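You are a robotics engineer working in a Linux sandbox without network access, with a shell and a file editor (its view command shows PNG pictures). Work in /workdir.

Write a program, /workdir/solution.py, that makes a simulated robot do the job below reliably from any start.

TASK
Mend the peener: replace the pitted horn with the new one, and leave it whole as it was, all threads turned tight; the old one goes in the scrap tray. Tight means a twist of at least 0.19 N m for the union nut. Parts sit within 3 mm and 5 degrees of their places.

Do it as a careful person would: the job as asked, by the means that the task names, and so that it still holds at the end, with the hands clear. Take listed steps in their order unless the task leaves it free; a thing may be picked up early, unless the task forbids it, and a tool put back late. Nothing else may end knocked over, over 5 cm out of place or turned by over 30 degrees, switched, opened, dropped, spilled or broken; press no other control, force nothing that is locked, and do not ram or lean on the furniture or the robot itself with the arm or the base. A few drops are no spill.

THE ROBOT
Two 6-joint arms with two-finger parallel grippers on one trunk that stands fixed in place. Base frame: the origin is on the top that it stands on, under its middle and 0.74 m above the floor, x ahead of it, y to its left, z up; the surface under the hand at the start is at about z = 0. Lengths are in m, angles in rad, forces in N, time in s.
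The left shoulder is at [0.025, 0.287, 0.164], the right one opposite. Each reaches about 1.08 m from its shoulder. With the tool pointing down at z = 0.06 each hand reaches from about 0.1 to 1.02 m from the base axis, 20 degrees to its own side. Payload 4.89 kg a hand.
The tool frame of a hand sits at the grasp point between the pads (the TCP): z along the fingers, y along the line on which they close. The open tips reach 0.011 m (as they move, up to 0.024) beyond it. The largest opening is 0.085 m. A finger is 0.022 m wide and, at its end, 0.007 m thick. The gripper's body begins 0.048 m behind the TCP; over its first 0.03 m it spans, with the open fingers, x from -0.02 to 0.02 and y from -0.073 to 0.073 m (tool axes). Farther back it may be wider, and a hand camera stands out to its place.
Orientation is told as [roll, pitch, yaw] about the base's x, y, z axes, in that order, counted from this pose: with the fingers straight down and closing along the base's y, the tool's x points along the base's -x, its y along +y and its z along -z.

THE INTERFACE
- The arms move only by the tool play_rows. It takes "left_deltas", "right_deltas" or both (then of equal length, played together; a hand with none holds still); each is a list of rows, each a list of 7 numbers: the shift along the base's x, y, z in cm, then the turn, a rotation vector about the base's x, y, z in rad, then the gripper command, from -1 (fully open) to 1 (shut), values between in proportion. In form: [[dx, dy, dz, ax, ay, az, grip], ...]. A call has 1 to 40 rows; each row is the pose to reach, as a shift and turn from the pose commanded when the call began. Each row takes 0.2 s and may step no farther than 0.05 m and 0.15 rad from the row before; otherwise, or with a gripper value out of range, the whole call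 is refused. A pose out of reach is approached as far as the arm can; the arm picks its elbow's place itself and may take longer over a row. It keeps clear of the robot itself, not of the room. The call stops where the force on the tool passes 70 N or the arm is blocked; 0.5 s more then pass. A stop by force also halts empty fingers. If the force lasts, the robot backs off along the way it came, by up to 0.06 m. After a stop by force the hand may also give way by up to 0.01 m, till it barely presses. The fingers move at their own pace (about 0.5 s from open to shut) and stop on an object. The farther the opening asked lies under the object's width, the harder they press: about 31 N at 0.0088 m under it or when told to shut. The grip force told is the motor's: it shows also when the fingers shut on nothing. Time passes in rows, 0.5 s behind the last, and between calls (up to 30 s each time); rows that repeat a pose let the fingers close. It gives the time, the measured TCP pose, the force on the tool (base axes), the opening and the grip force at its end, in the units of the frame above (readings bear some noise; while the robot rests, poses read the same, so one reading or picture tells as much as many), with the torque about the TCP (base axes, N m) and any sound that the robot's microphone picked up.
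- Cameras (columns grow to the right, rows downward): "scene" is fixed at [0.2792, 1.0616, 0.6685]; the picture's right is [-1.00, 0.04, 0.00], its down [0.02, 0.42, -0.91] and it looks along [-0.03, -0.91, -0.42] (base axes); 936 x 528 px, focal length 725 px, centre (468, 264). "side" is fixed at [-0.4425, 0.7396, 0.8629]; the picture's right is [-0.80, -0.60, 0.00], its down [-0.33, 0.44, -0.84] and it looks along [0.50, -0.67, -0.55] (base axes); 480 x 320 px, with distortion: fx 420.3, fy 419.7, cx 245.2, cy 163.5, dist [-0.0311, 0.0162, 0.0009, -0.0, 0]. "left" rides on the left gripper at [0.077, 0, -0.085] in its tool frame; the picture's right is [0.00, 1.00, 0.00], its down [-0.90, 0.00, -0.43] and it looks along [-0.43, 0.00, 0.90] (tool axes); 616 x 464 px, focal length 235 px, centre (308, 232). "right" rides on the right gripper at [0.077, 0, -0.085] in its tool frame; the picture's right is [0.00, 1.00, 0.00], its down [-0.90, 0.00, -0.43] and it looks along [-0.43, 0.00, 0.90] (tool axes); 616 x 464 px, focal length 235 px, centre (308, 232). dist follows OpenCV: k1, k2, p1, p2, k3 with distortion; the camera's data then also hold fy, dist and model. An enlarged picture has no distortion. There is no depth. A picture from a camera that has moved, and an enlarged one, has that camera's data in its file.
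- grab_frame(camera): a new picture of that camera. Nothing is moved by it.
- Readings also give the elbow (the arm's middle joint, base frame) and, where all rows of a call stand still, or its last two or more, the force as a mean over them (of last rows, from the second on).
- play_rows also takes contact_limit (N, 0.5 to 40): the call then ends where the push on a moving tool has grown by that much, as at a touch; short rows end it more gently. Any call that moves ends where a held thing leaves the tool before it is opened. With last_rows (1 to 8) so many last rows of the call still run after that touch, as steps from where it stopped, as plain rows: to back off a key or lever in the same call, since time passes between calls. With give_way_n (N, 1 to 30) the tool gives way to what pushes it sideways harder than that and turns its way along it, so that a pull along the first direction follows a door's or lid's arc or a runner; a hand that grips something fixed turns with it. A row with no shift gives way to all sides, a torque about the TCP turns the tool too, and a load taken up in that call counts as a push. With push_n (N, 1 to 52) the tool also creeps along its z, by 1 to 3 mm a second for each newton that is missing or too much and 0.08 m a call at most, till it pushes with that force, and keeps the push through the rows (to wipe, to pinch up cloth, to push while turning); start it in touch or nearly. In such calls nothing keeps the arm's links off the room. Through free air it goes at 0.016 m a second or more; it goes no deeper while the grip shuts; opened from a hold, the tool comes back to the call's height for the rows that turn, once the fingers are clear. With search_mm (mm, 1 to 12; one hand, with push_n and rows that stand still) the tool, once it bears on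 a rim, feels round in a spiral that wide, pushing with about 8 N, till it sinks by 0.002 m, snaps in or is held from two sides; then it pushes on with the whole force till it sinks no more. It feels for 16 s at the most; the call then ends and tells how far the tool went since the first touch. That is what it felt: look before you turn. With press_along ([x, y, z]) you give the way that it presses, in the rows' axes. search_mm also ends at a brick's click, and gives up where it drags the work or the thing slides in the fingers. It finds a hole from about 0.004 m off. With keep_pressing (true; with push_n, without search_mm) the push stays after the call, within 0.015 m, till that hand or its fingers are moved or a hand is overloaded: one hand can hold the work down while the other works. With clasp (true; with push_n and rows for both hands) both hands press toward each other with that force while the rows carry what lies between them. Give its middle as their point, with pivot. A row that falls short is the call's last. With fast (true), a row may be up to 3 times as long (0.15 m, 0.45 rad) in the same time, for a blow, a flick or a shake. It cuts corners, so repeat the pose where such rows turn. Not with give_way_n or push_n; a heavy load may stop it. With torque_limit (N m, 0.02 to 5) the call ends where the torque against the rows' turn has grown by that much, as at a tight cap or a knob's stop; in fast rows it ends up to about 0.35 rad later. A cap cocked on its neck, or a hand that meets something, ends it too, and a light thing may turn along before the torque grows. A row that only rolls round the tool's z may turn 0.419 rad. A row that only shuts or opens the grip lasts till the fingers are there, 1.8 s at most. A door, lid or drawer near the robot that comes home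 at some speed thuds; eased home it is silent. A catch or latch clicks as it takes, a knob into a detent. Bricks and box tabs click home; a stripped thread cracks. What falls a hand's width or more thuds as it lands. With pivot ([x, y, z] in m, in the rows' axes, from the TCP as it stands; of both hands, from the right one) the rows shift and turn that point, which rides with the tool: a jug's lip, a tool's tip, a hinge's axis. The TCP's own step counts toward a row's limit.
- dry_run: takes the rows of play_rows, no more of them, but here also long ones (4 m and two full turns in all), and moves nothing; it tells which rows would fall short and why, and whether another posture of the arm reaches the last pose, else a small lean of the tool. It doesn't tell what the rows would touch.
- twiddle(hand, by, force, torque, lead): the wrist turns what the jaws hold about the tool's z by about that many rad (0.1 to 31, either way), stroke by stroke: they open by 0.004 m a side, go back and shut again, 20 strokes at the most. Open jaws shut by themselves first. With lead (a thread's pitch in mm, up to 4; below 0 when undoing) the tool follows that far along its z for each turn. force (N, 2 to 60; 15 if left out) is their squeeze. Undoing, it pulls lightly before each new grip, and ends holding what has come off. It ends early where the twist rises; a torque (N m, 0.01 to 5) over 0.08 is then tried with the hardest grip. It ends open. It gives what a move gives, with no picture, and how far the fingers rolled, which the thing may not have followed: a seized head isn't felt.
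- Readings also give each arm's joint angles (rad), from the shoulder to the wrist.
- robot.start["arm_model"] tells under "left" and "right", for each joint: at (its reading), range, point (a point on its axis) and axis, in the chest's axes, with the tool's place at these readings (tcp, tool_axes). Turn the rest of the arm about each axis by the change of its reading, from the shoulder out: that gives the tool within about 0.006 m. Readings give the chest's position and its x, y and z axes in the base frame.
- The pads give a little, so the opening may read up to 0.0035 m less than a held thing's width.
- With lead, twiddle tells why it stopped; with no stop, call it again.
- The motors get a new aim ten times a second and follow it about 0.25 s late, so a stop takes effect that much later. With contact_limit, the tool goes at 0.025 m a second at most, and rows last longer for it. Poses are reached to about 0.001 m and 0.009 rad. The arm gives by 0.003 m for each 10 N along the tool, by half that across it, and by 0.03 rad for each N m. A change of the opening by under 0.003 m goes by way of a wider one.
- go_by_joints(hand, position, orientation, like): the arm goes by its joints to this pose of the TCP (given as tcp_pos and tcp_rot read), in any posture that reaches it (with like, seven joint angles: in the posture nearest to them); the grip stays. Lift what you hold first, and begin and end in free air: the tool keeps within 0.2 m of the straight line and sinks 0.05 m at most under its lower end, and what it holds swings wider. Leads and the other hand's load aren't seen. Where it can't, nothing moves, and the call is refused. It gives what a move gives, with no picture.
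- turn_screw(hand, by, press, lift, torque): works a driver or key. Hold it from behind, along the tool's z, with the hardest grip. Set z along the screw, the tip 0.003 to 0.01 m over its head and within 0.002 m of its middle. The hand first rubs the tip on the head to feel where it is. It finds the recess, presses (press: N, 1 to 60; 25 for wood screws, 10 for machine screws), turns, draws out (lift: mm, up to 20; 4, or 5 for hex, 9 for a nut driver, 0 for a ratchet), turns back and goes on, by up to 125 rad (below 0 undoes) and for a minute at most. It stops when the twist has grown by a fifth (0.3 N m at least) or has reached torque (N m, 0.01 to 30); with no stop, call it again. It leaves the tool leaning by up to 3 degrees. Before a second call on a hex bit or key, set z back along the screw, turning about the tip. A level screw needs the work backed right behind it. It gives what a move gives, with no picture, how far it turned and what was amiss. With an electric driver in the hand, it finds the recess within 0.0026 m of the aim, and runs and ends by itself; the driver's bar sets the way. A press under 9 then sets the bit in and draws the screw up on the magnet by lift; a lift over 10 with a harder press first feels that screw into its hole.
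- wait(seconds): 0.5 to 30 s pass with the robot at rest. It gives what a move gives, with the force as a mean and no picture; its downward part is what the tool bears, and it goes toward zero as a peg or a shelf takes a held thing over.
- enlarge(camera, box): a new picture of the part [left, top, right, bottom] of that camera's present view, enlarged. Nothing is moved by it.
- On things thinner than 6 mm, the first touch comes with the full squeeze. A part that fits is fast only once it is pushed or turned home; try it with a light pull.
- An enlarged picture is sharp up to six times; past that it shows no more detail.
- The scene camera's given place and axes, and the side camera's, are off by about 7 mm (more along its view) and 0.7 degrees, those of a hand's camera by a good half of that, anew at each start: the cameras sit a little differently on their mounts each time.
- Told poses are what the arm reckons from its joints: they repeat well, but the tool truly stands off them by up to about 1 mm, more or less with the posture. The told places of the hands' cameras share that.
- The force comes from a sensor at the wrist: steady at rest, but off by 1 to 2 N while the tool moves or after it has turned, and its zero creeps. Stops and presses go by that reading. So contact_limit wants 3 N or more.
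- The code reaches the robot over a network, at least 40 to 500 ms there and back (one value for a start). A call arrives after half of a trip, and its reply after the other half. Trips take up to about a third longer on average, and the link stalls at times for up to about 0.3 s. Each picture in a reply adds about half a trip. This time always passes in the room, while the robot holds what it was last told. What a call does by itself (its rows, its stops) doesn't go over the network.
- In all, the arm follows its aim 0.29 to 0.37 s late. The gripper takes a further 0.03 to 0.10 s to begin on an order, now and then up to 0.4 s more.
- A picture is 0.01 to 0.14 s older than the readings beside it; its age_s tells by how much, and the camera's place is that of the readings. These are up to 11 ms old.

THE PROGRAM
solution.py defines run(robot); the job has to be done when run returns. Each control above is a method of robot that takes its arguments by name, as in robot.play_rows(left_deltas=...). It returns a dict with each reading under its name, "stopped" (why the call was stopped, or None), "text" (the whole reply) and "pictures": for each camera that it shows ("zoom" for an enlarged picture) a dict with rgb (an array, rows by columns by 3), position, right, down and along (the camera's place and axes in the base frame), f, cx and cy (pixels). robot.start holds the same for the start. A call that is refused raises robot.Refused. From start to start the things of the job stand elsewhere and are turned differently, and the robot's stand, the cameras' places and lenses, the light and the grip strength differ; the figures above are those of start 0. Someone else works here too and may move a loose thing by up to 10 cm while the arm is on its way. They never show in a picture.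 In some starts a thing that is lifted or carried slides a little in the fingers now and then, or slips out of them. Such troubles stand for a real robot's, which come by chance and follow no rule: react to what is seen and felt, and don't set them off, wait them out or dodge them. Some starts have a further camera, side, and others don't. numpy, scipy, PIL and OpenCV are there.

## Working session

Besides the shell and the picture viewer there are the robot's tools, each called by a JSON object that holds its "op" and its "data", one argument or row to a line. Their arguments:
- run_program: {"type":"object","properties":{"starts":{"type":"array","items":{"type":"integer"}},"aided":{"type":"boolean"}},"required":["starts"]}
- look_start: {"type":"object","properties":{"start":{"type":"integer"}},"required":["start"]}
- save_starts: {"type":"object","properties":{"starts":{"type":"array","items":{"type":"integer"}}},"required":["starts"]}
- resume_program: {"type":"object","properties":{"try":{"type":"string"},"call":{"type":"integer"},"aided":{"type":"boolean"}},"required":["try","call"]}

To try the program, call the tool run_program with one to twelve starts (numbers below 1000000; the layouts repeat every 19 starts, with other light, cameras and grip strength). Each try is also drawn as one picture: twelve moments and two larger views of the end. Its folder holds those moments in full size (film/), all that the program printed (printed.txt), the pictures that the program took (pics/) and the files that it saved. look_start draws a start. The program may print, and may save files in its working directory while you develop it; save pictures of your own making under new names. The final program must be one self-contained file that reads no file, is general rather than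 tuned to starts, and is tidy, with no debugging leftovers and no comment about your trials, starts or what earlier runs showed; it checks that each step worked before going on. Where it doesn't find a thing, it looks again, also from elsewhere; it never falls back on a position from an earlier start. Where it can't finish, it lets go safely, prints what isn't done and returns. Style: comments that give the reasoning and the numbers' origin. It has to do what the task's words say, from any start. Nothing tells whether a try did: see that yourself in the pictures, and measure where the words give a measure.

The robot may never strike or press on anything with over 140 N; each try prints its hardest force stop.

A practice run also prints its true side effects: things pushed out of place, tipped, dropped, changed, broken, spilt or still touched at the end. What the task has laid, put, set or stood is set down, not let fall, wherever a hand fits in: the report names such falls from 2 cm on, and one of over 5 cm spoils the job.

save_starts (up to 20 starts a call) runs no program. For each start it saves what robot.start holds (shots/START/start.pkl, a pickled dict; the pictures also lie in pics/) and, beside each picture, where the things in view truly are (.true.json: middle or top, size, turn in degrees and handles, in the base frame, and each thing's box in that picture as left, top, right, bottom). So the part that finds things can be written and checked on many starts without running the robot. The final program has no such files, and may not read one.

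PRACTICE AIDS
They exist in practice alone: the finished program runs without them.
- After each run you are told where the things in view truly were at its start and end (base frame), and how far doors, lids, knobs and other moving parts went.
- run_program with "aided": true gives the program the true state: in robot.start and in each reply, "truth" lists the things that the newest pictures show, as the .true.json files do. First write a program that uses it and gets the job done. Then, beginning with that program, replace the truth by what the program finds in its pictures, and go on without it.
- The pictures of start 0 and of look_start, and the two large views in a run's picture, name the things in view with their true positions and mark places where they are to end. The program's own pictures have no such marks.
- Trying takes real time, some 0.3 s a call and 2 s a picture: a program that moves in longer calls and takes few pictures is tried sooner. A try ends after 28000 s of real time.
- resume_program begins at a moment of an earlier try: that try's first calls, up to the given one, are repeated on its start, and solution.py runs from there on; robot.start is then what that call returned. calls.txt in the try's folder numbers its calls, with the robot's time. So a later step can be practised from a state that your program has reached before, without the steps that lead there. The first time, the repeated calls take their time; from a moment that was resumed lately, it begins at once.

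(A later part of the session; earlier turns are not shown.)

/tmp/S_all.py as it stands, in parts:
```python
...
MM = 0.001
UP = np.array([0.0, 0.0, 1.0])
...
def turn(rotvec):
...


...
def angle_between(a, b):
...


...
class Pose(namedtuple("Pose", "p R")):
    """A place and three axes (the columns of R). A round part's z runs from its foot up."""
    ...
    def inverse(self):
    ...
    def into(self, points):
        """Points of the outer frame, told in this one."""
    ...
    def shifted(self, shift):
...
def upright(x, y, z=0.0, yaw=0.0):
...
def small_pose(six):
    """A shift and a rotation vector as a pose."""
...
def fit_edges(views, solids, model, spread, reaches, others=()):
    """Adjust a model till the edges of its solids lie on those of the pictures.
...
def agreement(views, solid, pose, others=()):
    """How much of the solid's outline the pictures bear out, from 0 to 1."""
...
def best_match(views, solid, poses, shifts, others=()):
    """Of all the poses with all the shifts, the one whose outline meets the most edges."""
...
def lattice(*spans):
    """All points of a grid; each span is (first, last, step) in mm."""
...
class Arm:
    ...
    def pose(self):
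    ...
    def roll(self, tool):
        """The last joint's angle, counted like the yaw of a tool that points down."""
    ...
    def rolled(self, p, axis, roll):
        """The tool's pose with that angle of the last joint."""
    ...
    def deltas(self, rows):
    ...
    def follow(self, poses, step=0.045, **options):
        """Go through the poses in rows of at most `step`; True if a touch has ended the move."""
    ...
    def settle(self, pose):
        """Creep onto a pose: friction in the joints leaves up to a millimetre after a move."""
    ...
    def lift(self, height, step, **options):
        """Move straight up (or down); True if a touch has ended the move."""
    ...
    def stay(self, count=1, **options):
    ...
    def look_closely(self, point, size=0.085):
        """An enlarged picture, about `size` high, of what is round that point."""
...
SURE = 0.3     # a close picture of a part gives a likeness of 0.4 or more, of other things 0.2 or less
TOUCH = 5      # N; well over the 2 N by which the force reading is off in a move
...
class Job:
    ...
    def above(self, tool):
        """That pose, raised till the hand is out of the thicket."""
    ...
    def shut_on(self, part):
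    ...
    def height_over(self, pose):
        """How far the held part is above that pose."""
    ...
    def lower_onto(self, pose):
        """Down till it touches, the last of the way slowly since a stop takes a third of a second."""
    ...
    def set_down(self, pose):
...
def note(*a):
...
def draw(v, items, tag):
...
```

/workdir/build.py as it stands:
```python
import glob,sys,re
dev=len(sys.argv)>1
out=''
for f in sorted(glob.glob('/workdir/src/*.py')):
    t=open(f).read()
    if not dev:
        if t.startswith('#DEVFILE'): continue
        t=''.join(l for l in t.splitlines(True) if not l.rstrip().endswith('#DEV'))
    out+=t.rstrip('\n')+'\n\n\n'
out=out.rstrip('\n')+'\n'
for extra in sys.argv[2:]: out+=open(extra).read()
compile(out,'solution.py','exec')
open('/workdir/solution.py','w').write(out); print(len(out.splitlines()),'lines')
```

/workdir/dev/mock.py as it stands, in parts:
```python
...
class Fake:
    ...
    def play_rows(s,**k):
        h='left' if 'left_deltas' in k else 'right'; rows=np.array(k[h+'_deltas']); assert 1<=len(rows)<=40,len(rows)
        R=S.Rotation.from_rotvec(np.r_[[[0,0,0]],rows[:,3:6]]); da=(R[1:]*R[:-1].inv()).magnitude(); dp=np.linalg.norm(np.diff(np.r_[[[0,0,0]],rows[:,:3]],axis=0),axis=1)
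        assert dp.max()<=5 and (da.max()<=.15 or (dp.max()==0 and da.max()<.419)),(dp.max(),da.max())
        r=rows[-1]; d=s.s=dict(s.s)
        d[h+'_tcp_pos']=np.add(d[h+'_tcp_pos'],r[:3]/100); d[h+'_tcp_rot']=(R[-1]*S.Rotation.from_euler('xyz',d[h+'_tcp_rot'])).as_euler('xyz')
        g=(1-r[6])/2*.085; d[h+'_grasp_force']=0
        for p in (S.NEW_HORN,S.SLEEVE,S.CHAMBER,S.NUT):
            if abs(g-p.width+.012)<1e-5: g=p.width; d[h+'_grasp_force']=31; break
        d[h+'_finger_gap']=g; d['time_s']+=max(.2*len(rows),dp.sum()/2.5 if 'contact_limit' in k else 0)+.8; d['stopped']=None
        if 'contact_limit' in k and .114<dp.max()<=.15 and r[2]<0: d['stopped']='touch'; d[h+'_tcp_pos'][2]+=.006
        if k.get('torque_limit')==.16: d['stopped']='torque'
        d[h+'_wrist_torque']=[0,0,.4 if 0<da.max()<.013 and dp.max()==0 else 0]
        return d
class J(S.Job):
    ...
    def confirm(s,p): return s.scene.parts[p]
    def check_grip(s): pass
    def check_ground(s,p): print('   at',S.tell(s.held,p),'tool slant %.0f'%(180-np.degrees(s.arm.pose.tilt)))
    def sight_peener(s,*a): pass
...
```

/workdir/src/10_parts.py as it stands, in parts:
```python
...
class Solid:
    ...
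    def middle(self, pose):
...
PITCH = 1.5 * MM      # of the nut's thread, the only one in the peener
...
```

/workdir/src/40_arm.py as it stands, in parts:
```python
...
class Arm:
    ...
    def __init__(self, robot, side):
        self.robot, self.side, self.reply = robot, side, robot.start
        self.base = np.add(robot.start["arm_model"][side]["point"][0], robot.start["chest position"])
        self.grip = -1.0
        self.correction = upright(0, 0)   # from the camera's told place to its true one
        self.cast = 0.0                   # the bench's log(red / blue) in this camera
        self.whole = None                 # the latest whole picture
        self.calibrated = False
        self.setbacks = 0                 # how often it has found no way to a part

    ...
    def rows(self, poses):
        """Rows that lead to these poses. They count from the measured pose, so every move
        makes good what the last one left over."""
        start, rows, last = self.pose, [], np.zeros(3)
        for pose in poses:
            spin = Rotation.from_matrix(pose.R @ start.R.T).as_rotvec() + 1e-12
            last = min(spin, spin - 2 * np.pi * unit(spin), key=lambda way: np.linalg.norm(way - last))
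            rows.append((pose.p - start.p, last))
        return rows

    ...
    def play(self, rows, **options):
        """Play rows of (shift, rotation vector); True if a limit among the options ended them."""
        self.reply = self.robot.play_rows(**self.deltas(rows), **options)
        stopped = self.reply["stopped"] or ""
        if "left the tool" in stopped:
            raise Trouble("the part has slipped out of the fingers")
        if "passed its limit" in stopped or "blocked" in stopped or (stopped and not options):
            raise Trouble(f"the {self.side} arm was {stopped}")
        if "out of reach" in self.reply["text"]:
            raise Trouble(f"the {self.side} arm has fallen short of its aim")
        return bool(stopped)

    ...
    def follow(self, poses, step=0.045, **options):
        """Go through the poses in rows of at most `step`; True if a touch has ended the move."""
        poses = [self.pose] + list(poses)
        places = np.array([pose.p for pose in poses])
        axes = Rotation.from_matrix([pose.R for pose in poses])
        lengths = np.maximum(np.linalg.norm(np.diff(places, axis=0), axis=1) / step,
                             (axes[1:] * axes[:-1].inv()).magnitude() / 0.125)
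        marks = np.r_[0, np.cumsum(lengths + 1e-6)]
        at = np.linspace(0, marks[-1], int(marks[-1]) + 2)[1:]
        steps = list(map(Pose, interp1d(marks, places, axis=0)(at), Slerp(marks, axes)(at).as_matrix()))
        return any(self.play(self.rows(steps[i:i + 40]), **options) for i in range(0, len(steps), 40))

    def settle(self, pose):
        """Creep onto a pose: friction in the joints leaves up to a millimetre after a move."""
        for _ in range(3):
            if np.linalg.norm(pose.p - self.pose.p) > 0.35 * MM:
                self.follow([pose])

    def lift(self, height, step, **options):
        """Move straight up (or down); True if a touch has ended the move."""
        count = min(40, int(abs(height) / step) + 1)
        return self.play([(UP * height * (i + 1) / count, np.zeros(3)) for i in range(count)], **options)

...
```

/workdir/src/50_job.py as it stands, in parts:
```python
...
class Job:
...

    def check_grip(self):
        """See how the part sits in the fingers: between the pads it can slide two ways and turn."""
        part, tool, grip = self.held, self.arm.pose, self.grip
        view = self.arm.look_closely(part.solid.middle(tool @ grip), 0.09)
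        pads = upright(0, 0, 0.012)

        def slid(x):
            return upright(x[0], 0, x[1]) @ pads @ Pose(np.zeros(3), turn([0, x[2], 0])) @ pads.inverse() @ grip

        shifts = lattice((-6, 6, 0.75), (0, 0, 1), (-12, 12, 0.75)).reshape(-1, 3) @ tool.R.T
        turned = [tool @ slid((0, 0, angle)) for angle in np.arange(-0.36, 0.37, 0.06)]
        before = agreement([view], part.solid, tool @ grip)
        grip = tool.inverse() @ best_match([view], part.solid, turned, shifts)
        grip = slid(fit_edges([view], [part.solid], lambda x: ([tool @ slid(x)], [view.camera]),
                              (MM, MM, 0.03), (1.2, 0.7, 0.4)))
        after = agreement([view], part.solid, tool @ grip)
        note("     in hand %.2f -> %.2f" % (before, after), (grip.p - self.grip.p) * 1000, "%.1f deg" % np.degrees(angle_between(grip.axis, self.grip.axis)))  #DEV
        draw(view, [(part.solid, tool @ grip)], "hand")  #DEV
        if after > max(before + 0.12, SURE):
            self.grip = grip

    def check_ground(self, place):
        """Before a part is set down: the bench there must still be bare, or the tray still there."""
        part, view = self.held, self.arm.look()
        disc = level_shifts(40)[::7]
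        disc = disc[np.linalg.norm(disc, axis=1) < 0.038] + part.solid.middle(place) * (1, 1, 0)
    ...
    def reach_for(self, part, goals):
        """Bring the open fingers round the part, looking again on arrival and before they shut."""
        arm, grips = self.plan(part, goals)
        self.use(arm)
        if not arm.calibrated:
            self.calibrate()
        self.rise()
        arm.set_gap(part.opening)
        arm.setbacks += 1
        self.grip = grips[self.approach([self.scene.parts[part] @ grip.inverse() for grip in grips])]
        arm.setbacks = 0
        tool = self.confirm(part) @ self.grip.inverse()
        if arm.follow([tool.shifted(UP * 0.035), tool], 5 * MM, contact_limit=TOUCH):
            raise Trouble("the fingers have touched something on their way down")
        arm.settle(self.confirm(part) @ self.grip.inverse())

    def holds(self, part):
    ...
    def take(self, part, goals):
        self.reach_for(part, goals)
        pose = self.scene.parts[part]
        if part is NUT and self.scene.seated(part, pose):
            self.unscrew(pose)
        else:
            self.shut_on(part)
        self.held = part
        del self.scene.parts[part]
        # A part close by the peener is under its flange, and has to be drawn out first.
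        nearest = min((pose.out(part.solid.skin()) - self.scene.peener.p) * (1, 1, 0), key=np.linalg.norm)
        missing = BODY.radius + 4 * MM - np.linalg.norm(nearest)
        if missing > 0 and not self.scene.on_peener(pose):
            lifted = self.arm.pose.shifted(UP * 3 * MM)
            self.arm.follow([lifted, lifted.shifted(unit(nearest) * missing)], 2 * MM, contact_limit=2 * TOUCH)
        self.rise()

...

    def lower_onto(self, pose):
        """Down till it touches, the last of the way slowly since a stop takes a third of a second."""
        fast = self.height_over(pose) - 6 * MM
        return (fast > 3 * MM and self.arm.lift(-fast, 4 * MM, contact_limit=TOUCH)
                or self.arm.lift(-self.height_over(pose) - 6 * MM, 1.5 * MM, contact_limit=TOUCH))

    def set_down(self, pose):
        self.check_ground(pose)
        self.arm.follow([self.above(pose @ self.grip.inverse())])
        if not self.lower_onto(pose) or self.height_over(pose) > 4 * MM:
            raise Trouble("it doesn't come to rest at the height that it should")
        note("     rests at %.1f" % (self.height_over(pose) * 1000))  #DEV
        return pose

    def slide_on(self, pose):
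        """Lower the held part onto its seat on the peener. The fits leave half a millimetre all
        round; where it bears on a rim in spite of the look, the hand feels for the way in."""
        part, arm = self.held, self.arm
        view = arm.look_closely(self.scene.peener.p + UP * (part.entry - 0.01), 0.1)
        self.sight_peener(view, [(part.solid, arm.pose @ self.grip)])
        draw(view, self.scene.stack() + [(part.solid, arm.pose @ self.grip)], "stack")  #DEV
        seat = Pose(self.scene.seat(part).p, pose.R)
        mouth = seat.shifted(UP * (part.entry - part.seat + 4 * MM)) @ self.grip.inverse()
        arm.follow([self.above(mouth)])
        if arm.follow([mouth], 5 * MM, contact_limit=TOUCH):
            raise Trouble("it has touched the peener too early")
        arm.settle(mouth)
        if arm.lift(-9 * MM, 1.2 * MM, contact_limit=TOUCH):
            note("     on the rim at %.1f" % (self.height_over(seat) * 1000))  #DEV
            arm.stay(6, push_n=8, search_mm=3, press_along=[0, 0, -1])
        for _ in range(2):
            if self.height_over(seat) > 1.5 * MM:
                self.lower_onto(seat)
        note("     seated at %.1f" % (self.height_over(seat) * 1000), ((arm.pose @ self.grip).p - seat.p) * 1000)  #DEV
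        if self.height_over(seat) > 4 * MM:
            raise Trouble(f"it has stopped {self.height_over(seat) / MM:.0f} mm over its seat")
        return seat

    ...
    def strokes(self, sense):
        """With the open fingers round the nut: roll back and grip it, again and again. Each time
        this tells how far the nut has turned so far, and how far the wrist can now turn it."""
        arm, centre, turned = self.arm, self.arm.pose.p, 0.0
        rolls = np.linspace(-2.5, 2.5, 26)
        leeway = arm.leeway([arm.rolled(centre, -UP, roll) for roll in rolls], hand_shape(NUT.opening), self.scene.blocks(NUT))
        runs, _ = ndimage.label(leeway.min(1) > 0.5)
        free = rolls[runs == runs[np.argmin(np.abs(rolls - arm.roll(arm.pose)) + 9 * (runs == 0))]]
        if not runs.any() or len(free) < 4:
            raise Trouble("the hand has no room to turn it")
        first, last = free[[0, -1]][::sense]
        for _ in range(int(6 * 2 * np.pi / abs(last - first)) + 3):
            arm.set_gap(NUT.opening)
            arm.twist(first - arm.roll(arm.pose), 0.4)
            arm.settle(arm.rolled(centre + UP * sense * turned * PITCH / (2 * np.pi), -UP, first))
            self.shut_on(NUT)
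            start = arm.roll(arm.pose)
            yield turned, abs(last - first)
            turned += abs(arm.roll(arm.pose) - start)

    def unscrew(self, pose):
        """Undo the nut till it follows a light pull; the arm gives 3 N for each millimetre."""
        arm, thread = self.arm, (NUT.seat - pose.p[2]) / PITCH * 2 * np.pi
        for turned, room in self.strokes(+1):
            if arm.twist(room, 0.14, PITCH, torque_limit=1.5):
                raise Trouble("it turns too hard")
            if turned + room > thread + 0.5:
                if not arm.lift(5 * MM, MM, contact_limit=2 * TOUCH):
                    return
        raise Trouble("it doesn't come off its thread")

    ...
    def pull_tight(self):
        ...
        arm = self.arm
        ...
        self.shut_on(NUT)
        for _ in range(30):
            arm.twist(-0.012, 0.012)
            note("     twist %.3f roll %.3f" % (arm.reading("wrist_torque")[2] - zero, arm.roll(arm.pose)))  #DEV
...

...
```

View /workdir/v/a.jpg

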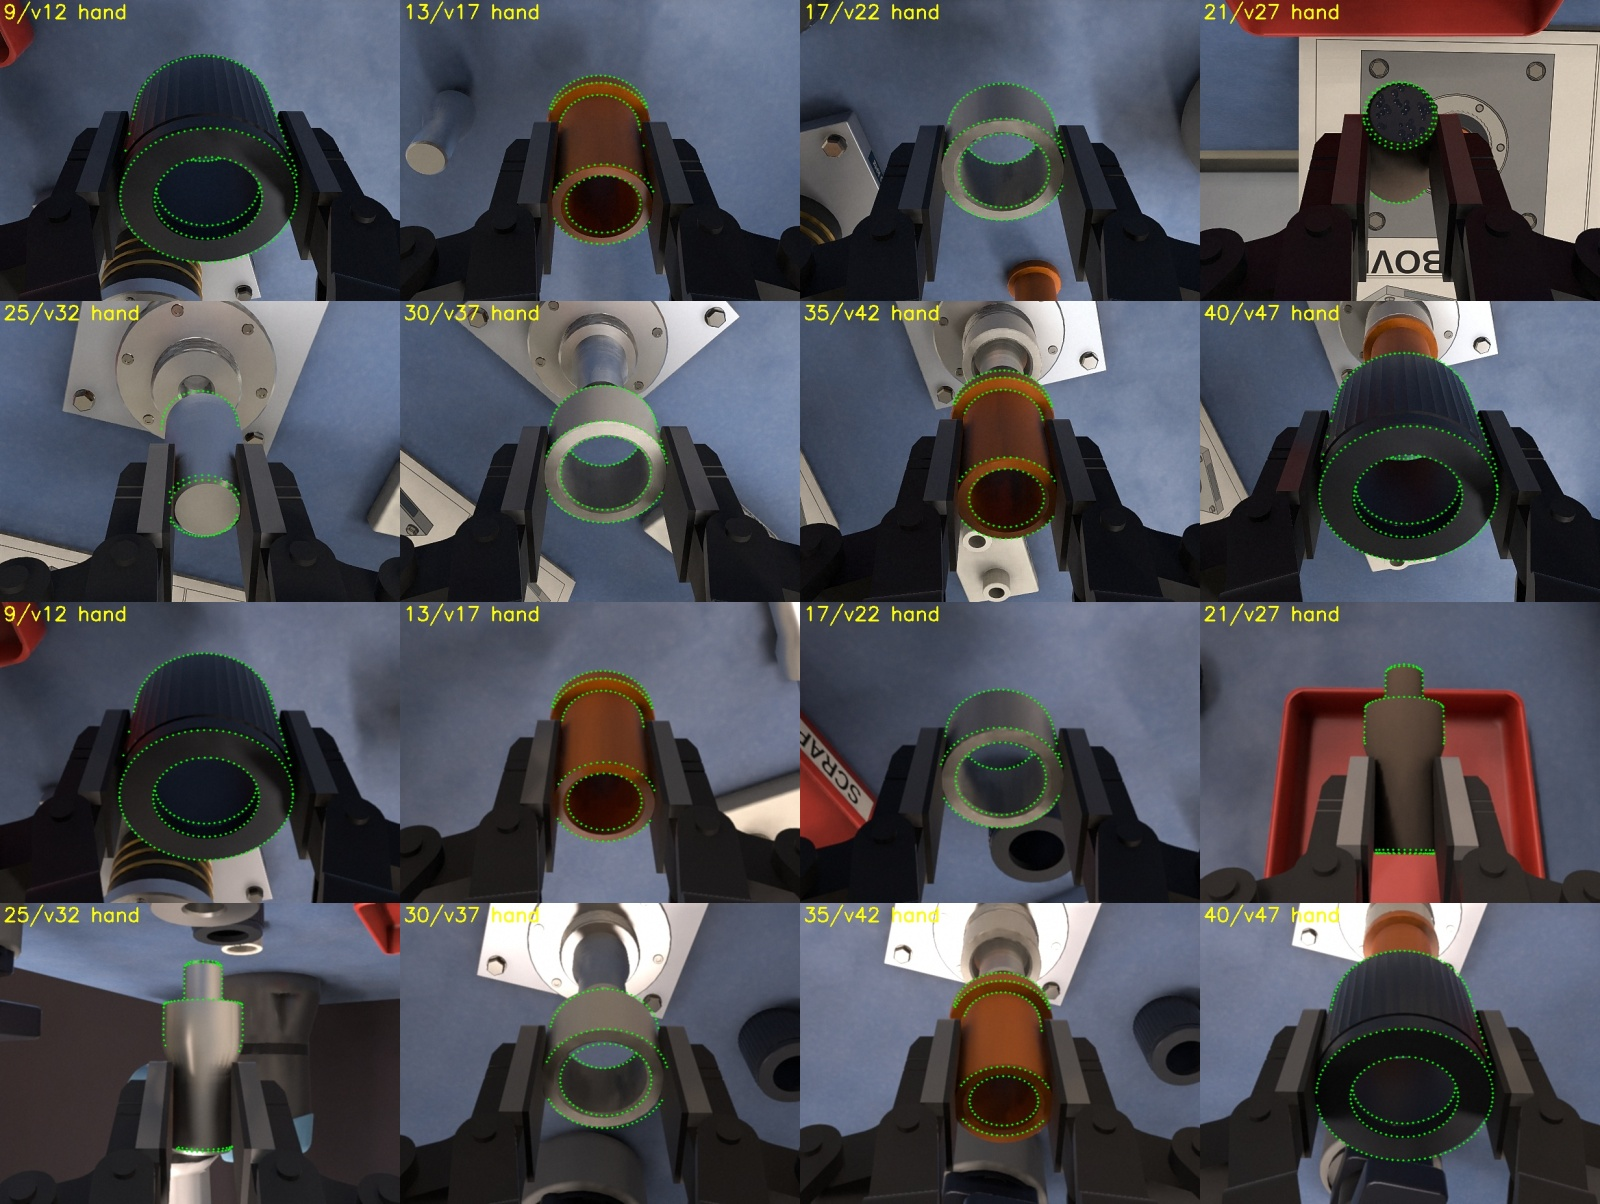

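```bash
cd /workdir && f=runs/011_start15/full.txt; awk '/== taking off the union nut/,/== taking off the shot/' $f | grep '#' | cut -c1-230 | sed -n '3,16p;33,50p'; echo; awk '/== putting on the shot/,/== putting on the union/' $f | grep -E '#|TRUTH' | cut -c1-330
```

```text
   #38 l 15 [-0.01, -0.01, -7.46, -0.0, -0.0, 0.0, -0.43] {'contact_limit': 5} t 61.3 [0.2752, 0.0011, 0.1035] [0.005, -0.002, -1.834] [0.3, -0.4, 0.6] [0.09, 0.02, 0.0] 0.0605 0.0  
   #40 l 1 [-0.04, -0.05, -0.08, 0.0, 0.0, 0.0, -0.43]  t 62.7 [0.2751, 0.001, 0.1023] [0.002, 0.005, -1.834] [0.0, -0.5, 0.0] [0.08, -0.01, -0.01] 0.0605 0.0  
   #41 l 1 [-0.03, -0.04, 0.04, -0.0, 0.0, 0.0, -0.43]  t 63.7 [0.2747, -0.0001, 0.1024] [-0.005, 0.0, -1.834] [0.1, -0.1, -0.1] [0.01, 0.02, 0.01] 0.0605 0.1  
   #42 l 1 [0.01, 0.07, 0.03, -0.0, -0.0, 0.0, -0.43]  t 64.7 [0.2742, 0.0008, 0.1034] [0.0, -0.007, -1.826] [0.5, -0.4, -0.4] [0.04, 0.05, -0.01] 0.0605 0.1  
   #43 l 1 [0.0, 0.0, 0.0, 0.0, 0.0, 0.0, -0.43]  t 65.7 [0.2741, 0.0009, 0.1033] [0.0, -0.007, -1.826] [0.7, -0.4, 0.1] [0.04, 0.06, -0.01] 0.0605 0.1  
   #44 l 4 [-0.0, -0.0, -0.0, -0.0, -0.0, -1.48, -0.43]  t 67.3 [0.274, 0.001, 0.103] [0.003, -0.005, 2.974] [-0.6, -0.1, 1.0] [0.06, -0.12, 0.02] 0.0605 0.0  
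   #45 l 1 [0.02, -0.02, 0.04, 0.0, -0.01, -0.0, -0.43]  t 68.3 [0.2751, 0.0003, 0.1038] [-0.002, 0.002, 2.976] [-0.4, 0.0, 1.0] [0.04, -0.07, -0.01] 0.0605 0.0  
   #46 l 1 [-0.09, 0.05, -0.04, -0.0, 0.0, -0.0, -0.43]  t 69.3 [0.2736, 0.0009, 0.1037] [-0.002, 0.002, 2.976] [-0.5, 0.1, 0.8] [0.01, -0.08, 0.0] 0.0605 0.1  
   #47 l 1 [0.06, -0.01, -0.03, -0.0, 0.0, -0.0, -0.43]  t 70.3 [0.2748, 0.0012, 0.1025] [0.003, -0.005, 2.969] [-0.7, -0.4, 1.1] [0.09, -0.1, -0.01] 0.0605 0.0  
   #48 l 1 [0.0, 0.0, 0.0, 0.0, 0.0, 0.0, 0.19]  t 71.5 [0.2747, 0.0006, 0.103] [0.005, -0.004, 2.969] [-1.2, -2.6, 2.2] [-0.02, -0.11, -0.01] 0.0464 41.4  
   #49 l 36 [0.0, 0.0, 0.12, 0.0, 0.0, 5.0, 0.19] {'torque_limit': 1.5} t 79.5 [0.2748, 0.0007, 0.1042] [0.007, -0.004, 1.688] [5.5, -3.2, -8.8] [0.22, 0.91, -0.12] 0.0464 41.2  
   #50 l 1 [0.0, 0.0, 0.0, 0.0, 0.0, 0.0, -0.43]  t 80.9 [0.2748, 0.0007, 0.1042] [0.007, -0.004, 1.688] [6.0, -3.0, -9.3] [0.2, 0.95, -0.08] 0.0608 0.0  
   #51 l 13 [-0.0, -0.0, -0.0, -0.0, -0.0, -5.0, -0.43]  t 84.3 [0.2745, 0.0008, 0.1037] [0.0, -0.005, 2.974] [-0.2, 0.1, 0.0] [0.0, -0.01, 0.01] 0.0608 0.0  
   #52 l 1 [-0.03, 0.0, 0.09, -0.0, -0.0, -0.0, -0.43]  t 85.3 [0.2744, 0.0007, 0.1048] [0.004, 0.007, 2.976] [0.2, 0.1, -0.4] [0.01, 0.04, -0.02] 0.0608 0.2  
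   #69 l 1 [0.0, 0.0, 0.0, 0.0, 0.0, 0.0, -0.43]  t 129.4 [0.2743, 0.0017, 0.1081] [0.003, 0.002, 1.688] [5.6, -3.0, -8.4] [0.19, 0.88, -0.11] 0.0608 0.1  
   #70 l 13 [-0.0, -0.0, -0.0, -0.0, -0.0, -4.99, -0.43]  t 132.8 [0.2742, 0.0016, 0.1076] [0.0, 0.0, 2.976] [0.0, 0.0, -0.1] [-0.03, -0.05, -0.02] 0.0608 0.0  
   #71 l 1 [0.0, -0.08, 0.06, 0.0, 0.0, -0.0, -0.43]  t 133.8 [0.2748, 0.001, 0.1076] [0.0, -0.002, 2.977] [-0.3, 0.1, 0.1] [-0.05, -0.08, -0.01] 0.0608 0.1  
   #72 l 1 [-0.06, -0.02, 0.06, -0.0, -0.0, -0.0, -0.43]  t 134.8 [0.2736, 0.0004, 0.1086] [0.002, -0.002, 2.977] [0.1, 0.1, -0.3] [-0.01, -0.02, -0.01] 0.0608 0.1  
   #73 l 1 [0.06, 0.04, -0.04, 0.0, -0.0, -0.0, -0.43]  t 135.8 [0.2746, 0.0009, 0.1086] [-0.004, 0.007, 2.967] [-0.2, 0.2, -0.3] [-0.04, -0.04, -0.01] 0.0608 0.0  
   #74 l 1 [0.0, 0.0, 0.0, 0.0, 0.0, 0.0, 0.19]  t 137.1 [0.2746, 0.0005, 0.1088] [-0.002, 0.007, 2.967] [0.1, -1.4, 0.9] [-0.11, 0.05, -0.01] 0.0464 41.9  
   #75 l 36 [0.0, 0.0, 0.12, 0.0, 0.0, 5.0, 0.19] {'torque_limit': 1.5} t 145.1 [0.2747, 0.0005, 0.1102] [0.0, 0.002, 1.684] [5.6, -3.1, -8.9] [0.22, 0.87, -0.15] 0.0464 41.6  
   #76 l 1 [0.0, 0.0, 0.0, 0.0, 0.0, 0.0, -0.43]  t 146.3 [0.2747, 0.0005, 0.1101] [0.0, 0.002, 1.684] [5.6, -3.3, -9.0] [0.25, 0.88, -0.11] 0.0608 0.0  
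   #77 l 13 [-0.0, -0.0, -0.0, -0.0, -0.0, -4.99, -0.43]  t 149.8 [0.2745, 0.0008, 0.1097] [-0.002, 0.006, 2.974] [0.0, -0.2, 0.0] [0.04, -0.02, 0.02] 0.0612 0.1  
   #78 l 1 [-0.03, 0.0, -0.03, -0.0, 0.01, -0.0, -0.43]  t 150.8 [0.2745, 0.0008, 0.1097] [0.003, 0.0, 2.976] [-0.6, -0.3, 0.1] [0.07, -0.11, -0.01] 0.0608 0.0  
   #79 l 1 [-0.03, 0.0, -0.03, 0.0, -0.0, -0.0, -0.43]  t 151.8 [0.2735, 0.0002, 0.1096] [0.003, 0.0, 2.976] [-0.1, 0.0, 0.0] [0.02, -0.04, 0.0] 0.0608 0.0  
   #80 l 1 [0.07, 0.06, -0.02, 0.0, -0.0, -0.0, -0.43]  t 152.8 [0.2743, 0.0017, 0.1084] [-0.005, -0.005, 2.976] [0.0, -0.2, 0.1] [0.05, 0.0, -0.01] 0.0608 0.1  
   #81 l 1 [0.0, 0.0, 0.0, 0.0, 0.0, 0.0, 0.19]  t 154.1 [0.2742, 0.0006, 0.1091] [-0.002, -0.005, 2.967] [-0.6, -3.1, 1.0] [-0.06, -0.01, 0.05] 0.0468 41.7  
   #82 l 36 [0.0, 0.0, 0.12, 0.0, 0.0, 5.0, 0.19] {'torque_limit': 1.5} t 162.1 [0.2748, 0.0013, 0.1094] [-0.005, -0.004, 1.691] [5.9, -3.7, -9.8] [0.28, 0.94, -0.12] 0.0468 42.2  
   #83 l 6 [0.0, 0.0, 0.5, 0.0, 0.0, 0.0, 0.19] {'contact_limit': 10} t 164.1 [0.2745, 0.0016, 0.1143] [-0.006, -0.004, 1.69] [-0.3, -0.2, -2.8] [0.05, -0.09, -0.02] 0.0468 42.0  
   #84 l 16 [0.0, 0.0, 7.5, 0.0, 0.0, 0.0, 0.19] {'contact_limit': 20} t 168.1 [0.2742, 0.0018, 0.1901] [-0.006, -0.004, 1.69] [-0.2, -0.3, -1.9] [0.02, 0.0, 0.03] 0.0468 42.1  
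   #86 l 6 [-6.42, -13.68, -7.94, -0.0, 0.01, -0.38, 0.19]  t 170.7 [0.2096, -0.1357, 0.1104] [-0.002, 0.007, 1.306] [-0.5, 0.6, -0.5] [-0.11, -0.06, 0.04] 0.0468 42.1  
   #89 l 1 [0.04, 0.07, 0.03, 0.01, 0.0, 0.0, 0.19]  t 172.4 [0.2107, -0.1342, 0.111] [0.003, 0.0, 1.307] [-0.5, 0.5, -0.8] [-0.07, -0.03, 0.04] 0.0468 41.5  

   #206 l 1 [0.0, 0.0, 0.0, 0.0, 0.0, 0.0, 0.05]  t 338.6 [0.2745, 0.0016, 0.1602] [-0.002, 0.005, 0.789] [-0.4, 0.8, -0.6] [-0.1, -0.04, -0.04] 0.0402 0.1  
   #208 l 6 [-12.37, 8.85, -5.61, 0.01, -0.0, 0.52, 0.05]  t 340.8 [0.1503, 0.0908, 0.1042] [0.001, -0.003, 1.305] [0.9, -0.2, -1.3] [-0.02, 0.15, -0.02] 0.0402 0.0  
   #210 l 14 [0.06, -0.07, -6.51, -0.0, -0.0, 0.0, 0.05] {'contact_limit': 5} t 344.8 [0.1513, 0.0893, 0.039] [0.0, -0.002, 1.313] [0.0, 0.2, 0.3] [-0.05, -0.01, 0.0] 0.0402 0.1  
   #212 l 1 [-0.06, 0.1, 0.01, -0.0, 0.0, -0.0, 0.05]  t 346.1 [0.151, 0.0903, 0.0391] [0.0, -0.002, 1.313] [0.3, -0.1, 0.1] [0.02, 0.04, 0.0] 0.0402 0.1  
   #213 l 1 [0.0, 0.0, 0.0, 0.0, 0.0, 0.0, 0.66]  t 347.3 [0.1511, 0.0903, 0.0391] [0.007, 0.004, 1.304] [0.0, 0.4, 0.2] [-0.08, 0.01, -0.02] 0.0257 41.6  
   #214 l 17 [0.0, 0.0, 8.0, 0.0, 0.0, 0.0, 0.66] {'contact_limit': 20} t 351.6 [0.1509, 0.0906, 0.1186] [0.007, 0.004, 1.304] [0.0, -0.3, -0.6] [0.07, 0.02, 0.02] 0.0257 42.2  
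   TRUTH shot chamber [0.151, 0.089, 0.101] z[0.08, 0.122] y-90.0 t0
   #216 l 5 [12.39, -8.93, 6.05, 0.0, -0.01, 0.01, 0.66]  t 353.9 [0.2753, 0.0017, 0.1799] [0.0, -0.002, 1.313] [-0.3, 0.2, -0.2] [0.01, -0.01, -0.01] 0.0257 41.8  
   TRUTH shot chamber [0.275, 0.0, 0.162] z[0.141, 0.183] y-90.0 t1
   #219 l 1 [-0.06, -0.03, -0.18, -0.0, 0.0, -0.0, 0.66]  t 355.6 [0.2741, 0.0011, 0.1776] [-0.001, -0.002, 1.311] [0.1, -0.5, -0.1] [0.13, 0.02, 0.01] 0.0257 42.3  
   TRUTH shot chamber [0.274, 0.0, 0.16] z[0.138, 0.181] y-90.0 t1
   #220 l 3 [0.06, 0.03, -1.45, -0.0, 0.0, -0.0, 0.66] {'contact_limit': 5} t 357.0 [0.2751, 0.0017, 0.1635] [-0.005, 0.006, 1.302] [-0.1, -0.2, 0.1] [0.02, -0.02, 0.02] 0.0257 42.0  
   TRUTH shot chamber [0.275, 0.0, 0.146] z[0.124, 0.167] y-90.0 t1
   #221 l 1 [-0.04, -0.03, -0.04, 0.01, 0.0, 0.01, 0.66]  t 358.0 [0.2744, 0.0013, 0.1626] [0.0, -0.002, 1.311] [0.0, 0.4, -0.2] [-0.06, 0.0, 0.01] 0.0257 41.6  
   TRUTH shot chamber [0.274, 0.0, 0.145] z[0.124, 0.166] y-90.0 t1
   #222 l 1 [0.03, 0.01, 0.05, -0.0, 0.0, -0.0, 0.66]  t 359.0 [0.2743, 0.0013, 0.1633] [0.0, -0.002, 1.311] [0.1, 0.5, -0.1] [-0.09, 0.03, 0.0] 0.0257 41.9  
   TRUTH shot chamber [0.274, 0.0, 0.146] z[0.124, 0.167] y-90.0 t1
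   #223 l 1 [0.04, 0.01, -0.02, -0.0, 0.0, -0.0, 0.66]  t 360.0 [0.2755, 0.0016, 0.1634] [0.0, -0.002, 1.311] [0.2, 0.4, -0.2] [-0.07, 0.05, -0.01] 0.0257 42.0  
   TRUTH shot chamber [0.275, 0.0, 0.146] z[0.124, 0.167] y-90.0 t1
   #224 l 8 [-0.0, -0.0, -0.9, 0.0, 0.0, 0.0, 0.66] {'contact_limit': 5} t 362.5 [0.2752, 0.0017, 0.1566] [0.0, -0.002, 1.311] [0.0, 0.0, -0.6] [0.03, -0.03, 0.02] 0.0257 41.9 stopped in row 8 (left hand): the force on the tool changed by as much as was asked; the commanded pose now lies on the row's line, as far along as th 
   TRUTH shot chamber [0.275, 0.0, 0.139] z[0.118, 0.16] y-90.0 t1
   #225 l 6 [0.0, 0.0, 0.0, 0.0, 0.0, 0.0, 0.66] {'push_n': 8, 'search_mm': 3, 'press_along': [0, 0, -1]} t 381.1 [0.2764, -0.0009, 0.1391] [0.007, -0.005, 1.306] [-1.4, 6.0, 7.9] [0.23, 0.05, 0.01] 0.0257 41.8  ['the left tool went since the first touch: [0.0008, -0.0019, 0.0]']
   TRUTH horn [0.276, -0.001, 0.093] z[0.065, 0.122] y-36.0 t4
   TRUTH guide sleeve [0.276, -0.001, 0.089] z[0.078, 0.1] y-90.0 t0
   TRUTH shot chamber [0.276, -0.002, 0.121] z[0.1, 0.142] y-90.0 t0
   #226 l 1 [0.0, 0.0, 0.0, 0.0, 0.0, 0.0, 0.05]  t 382.8 [0.2762, -0.0007, 0.139] [0.007, -0.007, 1.306] [-0.2, -0.1, -0.2] [0.03, -0.04, 0.0] 0.0406 0.0  
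   TRUTH horn [0.275, 0.0, 0.093] z[0.065, 0.12] y-36.0 t0
   TRUTH guide sleeve [0.275, 0.0, 0.089] z[0.078, 0.1] y-91.0 t0
   TRUTH shot chamber [0.275, 0.0, 0.121] z[0.1, 0.142] y-90.0 t0
   #227 l 3 [0.0, 0.0, 4.5, 0.0, 0.0, 0.0, 0.05]  t 384.2 [0.2766, -0.0024, 0.1817] [0.002, 0.002, 1.305] [-0.4, -0.2, -0.8] [0.06, -0.09, 0.0] 0.0406 0.0  
```

```bash
cd /workdir && cat > dev/ed.py <<'E'
class F:
    def __init__(s,n):
        import glob; s.f=glob.glob('/workdir/src/%s*.py'%n)[0]; s.t=open(s.f).read()
    def rep(s,a,b):
        assert s.t.count(a)==1,(s.t.count(a),a); s.t=s.t.replace(a,b); open(s.f,'w').write(s.t); return s
    def span(s,a,b,new):
        assert s.t.count(a)==1,(s.t.count(a),a); i=s.t.index(a); j=s.t.index(b,i+1) if b else len(s.t); s.t=s.t[:i]+new+s.t[j:]; open(s.f,'w').write(s.t); return s
E
cd dev && python3 - <<'E'
from ed import F
a=F('40')
a.rep('''        self.grip = -1.0
''','''        self.aim, self.grip = self.pose, -1.0   # what the arm and the fingers were last told
''')
a.rep('''        """Rows that lead to these poses. They count from the measured pose, so every move
        makes good what the last one left over."""
        start, rows, last = self.pose, [], np.zeros(3)''','''        """Rows of (shift, rotation vector) that lead to these poses."""
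        start, rows, last = self.aim, [], np.zeros(3)''')
a.rep('''        """Play rows of (shift, rotation vector); True if a limit among the options ended them."""
        self.reply = self.robot.play_rows(**self.deltas(rows), **options)
        stopped = self.reply["stopped"] or ""
''','''        """Play rows; True if a limit among the options has ended them."""
        self.reply = self.robot.play_rows(**self.deltas(rows), **options)
        stopped, (shift, spin) = self.reply["stopped"] or "", rows[-1]
        self.aim = Pose(self.aim.p + shift, turn(spin) @ self.aim.R)
        # After a stop the robot aims at about where the tool is. What is amiss in that fades,
        # since each longer move draws the reckoned aim a little toward the measured pose.
        astray = stopped or "push_n" in options or np.linalg.norm(self.pose.p - self.aim.p) > 8 * MM
        share = 1 if astray else 0.3 * (np.linalg.norm(shift) > 0.01)
        twist = Rotation.from_matrix(self.pose.R @ self.aim.R.T).as_rotvec()
        self.aim = Pose(self.aim.p + share * (self.pose.p - self.aim.p), turn(share * twist) @ self.aim.R)
''')
a.rep("poses = [self.pose] + list(poses)","poses = [self.aim] + list(poses)")
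a.span("    def settle(","    def lift(",'''    def settle(self, pose, point):
        """Go to a pose so that this point of the tool's frame is right, seen from above. Each move
        ends up to a millimetre off by chance, so only half of a miss is made good at a time."""
        self.follow([pose])
        for _ in range(4):
            miss = (pose.out(point) - self.pose.out(point)) * (1, 1, 0)
            if np.linalg.norm(miss) > 0.45 * MM:
                self.follow([self.aim.shifted(miss / 2)])

''')
j=F('50')
j.span("    def check_grip(","    def check_ground(",'''    def check_grip(self):
        """See how the part sits in the fingers. One picture tells little of its distance, so it
        is taken to have slid or turned between the pads only if that fits clearly better."""
        part, tool = self.held, self.arm.pose
        view = self.arm.look_closely(part.solid.middle(tool @ self.grip), 0.09)
        pads = upright(0, 0, 0.012)

        def slid(grip, x):
            return tool @ pads @ small_pose([*x[:3], 0, x[3], 0]) @ pads.inverse() @ grip

        def fitted(grip, spread):
            x = fit_edges([view], [part.solid], lambda x: ([slid(grip, x)], [view.camera]), spread, (1.2, 0.7, 0.4))
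            return agreement([view], part.solid, slid(grip, x)), tool.inverse() @ slid(grip, x)

        shifts = lattice((-6, 6, 0.75), (-1, 1, 0.5), (-12, 12, 0.75)).reshape(-1, 3) @ tool.R.T
        turned = [slid(self.grip, (0, 0, 0, angle)) for angle in np.arange(-0.36, 0.37, 0.06)]
        kept = fitted(self.grip, (0.3 * MM, 0.3 * MM, 0.05 * MM, 0.002))
        moved = fitted(tool.inverse() @ best_match([view], part.solid, turned, shifts), (MM, 0.3 * MM, MM, 0.03))
        note("     in hand", *["%.2f %s %.1f deg |" % (m, ((g.p - self.grip.p) * 1000).round(1), np.degrees(angle_between(g.axis, self.grip.axis))) for m, g in (kept, moved)])  #DEV
        mark, grip = moved if moved[0] > kept[0] + 0.08 else kept
        draw(view, [(part.solid, tool @ grip)], "hand")  #DEV
        if mark > SURE:
            self.grip = grip

''')
j.rep('''        arm.settle(self.confirm(part) @ self.grip.inverse())
''','''        tool = self.confirm(part) @ self.grip.inverse()
        if np.linalg.norm(tool.p - arm.aim.p) > 0.5 * MM:
            arm.follow([tool])
''')
j.rep('''        else:
            self.shut_on(part)
        self.held = part
''','''        else:
            self.shut_on(part)
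            self.grip = self.grip.shifted((self.arm.pose.into(pose.p) - self.grip.p) * (1, 0, 1))
        self.held = part
''')
j.span("    def lower_onto(","    def set_down(",'''    def lower_onto(self, pose, force):
        """Down till it touches, the last of the way slowly since a stop takes a third of a second."""
        fast = self.height_over(pose) - 6 * MM
        return (fast > 3 * MM and self.arm.lift(-fast, 4 * MM, contact_limit=force)
                or self.arm.lift(-self.height_over(pose) - 6 * MM, 1.5 * MM, contact_limit=force))

''')
j.rep("if not self.lower_onto(pose) or","if not self.lower_onto(pose, TOUCH) or")
j.span("        arm.settle(mouth)",'''        note("     seated at''','''        arm.settle(mouth, self.grip.p)
        for attempt in range(4):   # a chamfer often lets it in at the second push
            if attempt > 1:
                arm.stay(6, push_n=8, search_mm=3, press_along=[0, 0, -1])
            depth = self.height_over(seat) - (part.entry - part.seat)
            if depth > -4.5 * MM:
                arm.lift(-depth - 7 * MM, 1.2 * MM, contact_limit=2 * TOUCH)
            if self.height_over(seat) - (part.entry - part.seat) < -4.5 * MM:
                break
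            note("     on the rim at %.1f" % (self.height_over(seat) * 1000))  #DEV
        for _ in range(2):
            if self.height_over(seat) > 1.5 * MM:
                self.lower_onto(seat, 2 * TOUCH)
''')
j.rep("        arm.follow([self.above(mouth)])\n        if arm.follow([mouth], 5 * MM","        if arm.follow([self.above(mouth), mouth], 5 * MM")
j.rep("arm, centre, turned = self.arm, self.arm.pose.p, 0.0","arm, centre, turned = self.arm, self.arm.aim.p, 0.0")
j.rep("np.linspace(-2.5, 2.5, 26)","np.linspace(-2.7, 2.7, 28)")
j.rep('''            arm.twist(first - arm.roll(arm.pose), 0.4)
            arm.settle(arm.rolled(centre + UP * sense * turned * PITCH / (2 * np.pi), -UP, first))
''','''            arm.twist(first - arm.roll(arm.aim), 0.4)
            tool = arm.rolled(centre + UP * sense * turned * PITCH / (2 * np.pi), -UP, first)
            if np.linalg.norm(tool.p - arm.aim.p) > 0.3 * MM:
                arm.follow([tool])
''')
j.rep('''                if not arm.lift(5 * MM, MM, contact_limit=2 * TOUCH):
                    return
''','''                height = arm.pose.p[2]
                if not arm.lift(6 * MM, MM, contact_limit=2 * TOUCH) and arm.pose.p[2] > height + 3.5 * MM:
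                    return
''')
j.rep("for _ in range(30):\n            arm.twist(-0.012, 0.012)","for _ in range(25):\n            arm.twist(-0.03, 0.04)")
E
sed -i 's/0<da.max()<.013/0<da.max()<.031/' mock.py; python3 mock.py 15 | tail -8; cd ..; python3 build.py dev
```

```text
== finding the new horn 32.6 cpu 2
  plan new horn left 8.14 lean 0
== taking off the union nut 32.6 cpu 3
  plan union nut left 0.15 lean 0
   at mid [ 0.15   -0.06    0.0195] foot 0.0000 tilt 0.0 bearing 0 tool slant 0
While taking off the union nut: it doesn't come to rest at the height that it should.
TROUBLE taking off the union nut it doesn't come to rest at the height that it should
== taking off the union nut 124.99999999999999 cpu 4
1588 lines
Traceback (most recent call last):
  File "/workdir/dev/mock.py", line 44, in <module>
    for x in j.steps()[1:]: j.persist(*x)
                            ~~~~~~~~~^^^^
  File "/tmp/S_all.py", line 1488, in persist
    self.recover(part)
    ~~~~~~~~~~~~^^^^^^
  File "/tmp/S_all.py", line 1480, in recover
    self.scene.take_in(self.overview)
    ~~~~~~~~~~~~~~~~~~^^^^^^^^^^^^^^^
  File "/tmp/S_all.py", line 692, in take_in
    ground, raised = steady_warmth(views, 0), steady_warmth(views, 0.013)
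                     ~~~~~~~~~~~~~^^^^^^^^^^
  File "/tmp/S_all.py", line 516, in steady_warmth
    warmth = np.min([np.where(view.shows(grid), view.warmth(grid), np.inf) for view in views], 0)
                              ^^^^^^^^^^
AttributeError: 'NoneType' object has no attribute 'shows'
```

```bash
cd /workdir/dev; sed -i 's/.114<dp.max()<=.15 and/.125<dp.max()<=.151 and/' mock.py; python3 mock.py 15 8 | grep -E "TROUB|END|turned|FAIL"
```

```text
     turned 25.83 of 25.13
END 399.60000000000025
     turned 25.83 of 25.13
END 406.2000000000002
```

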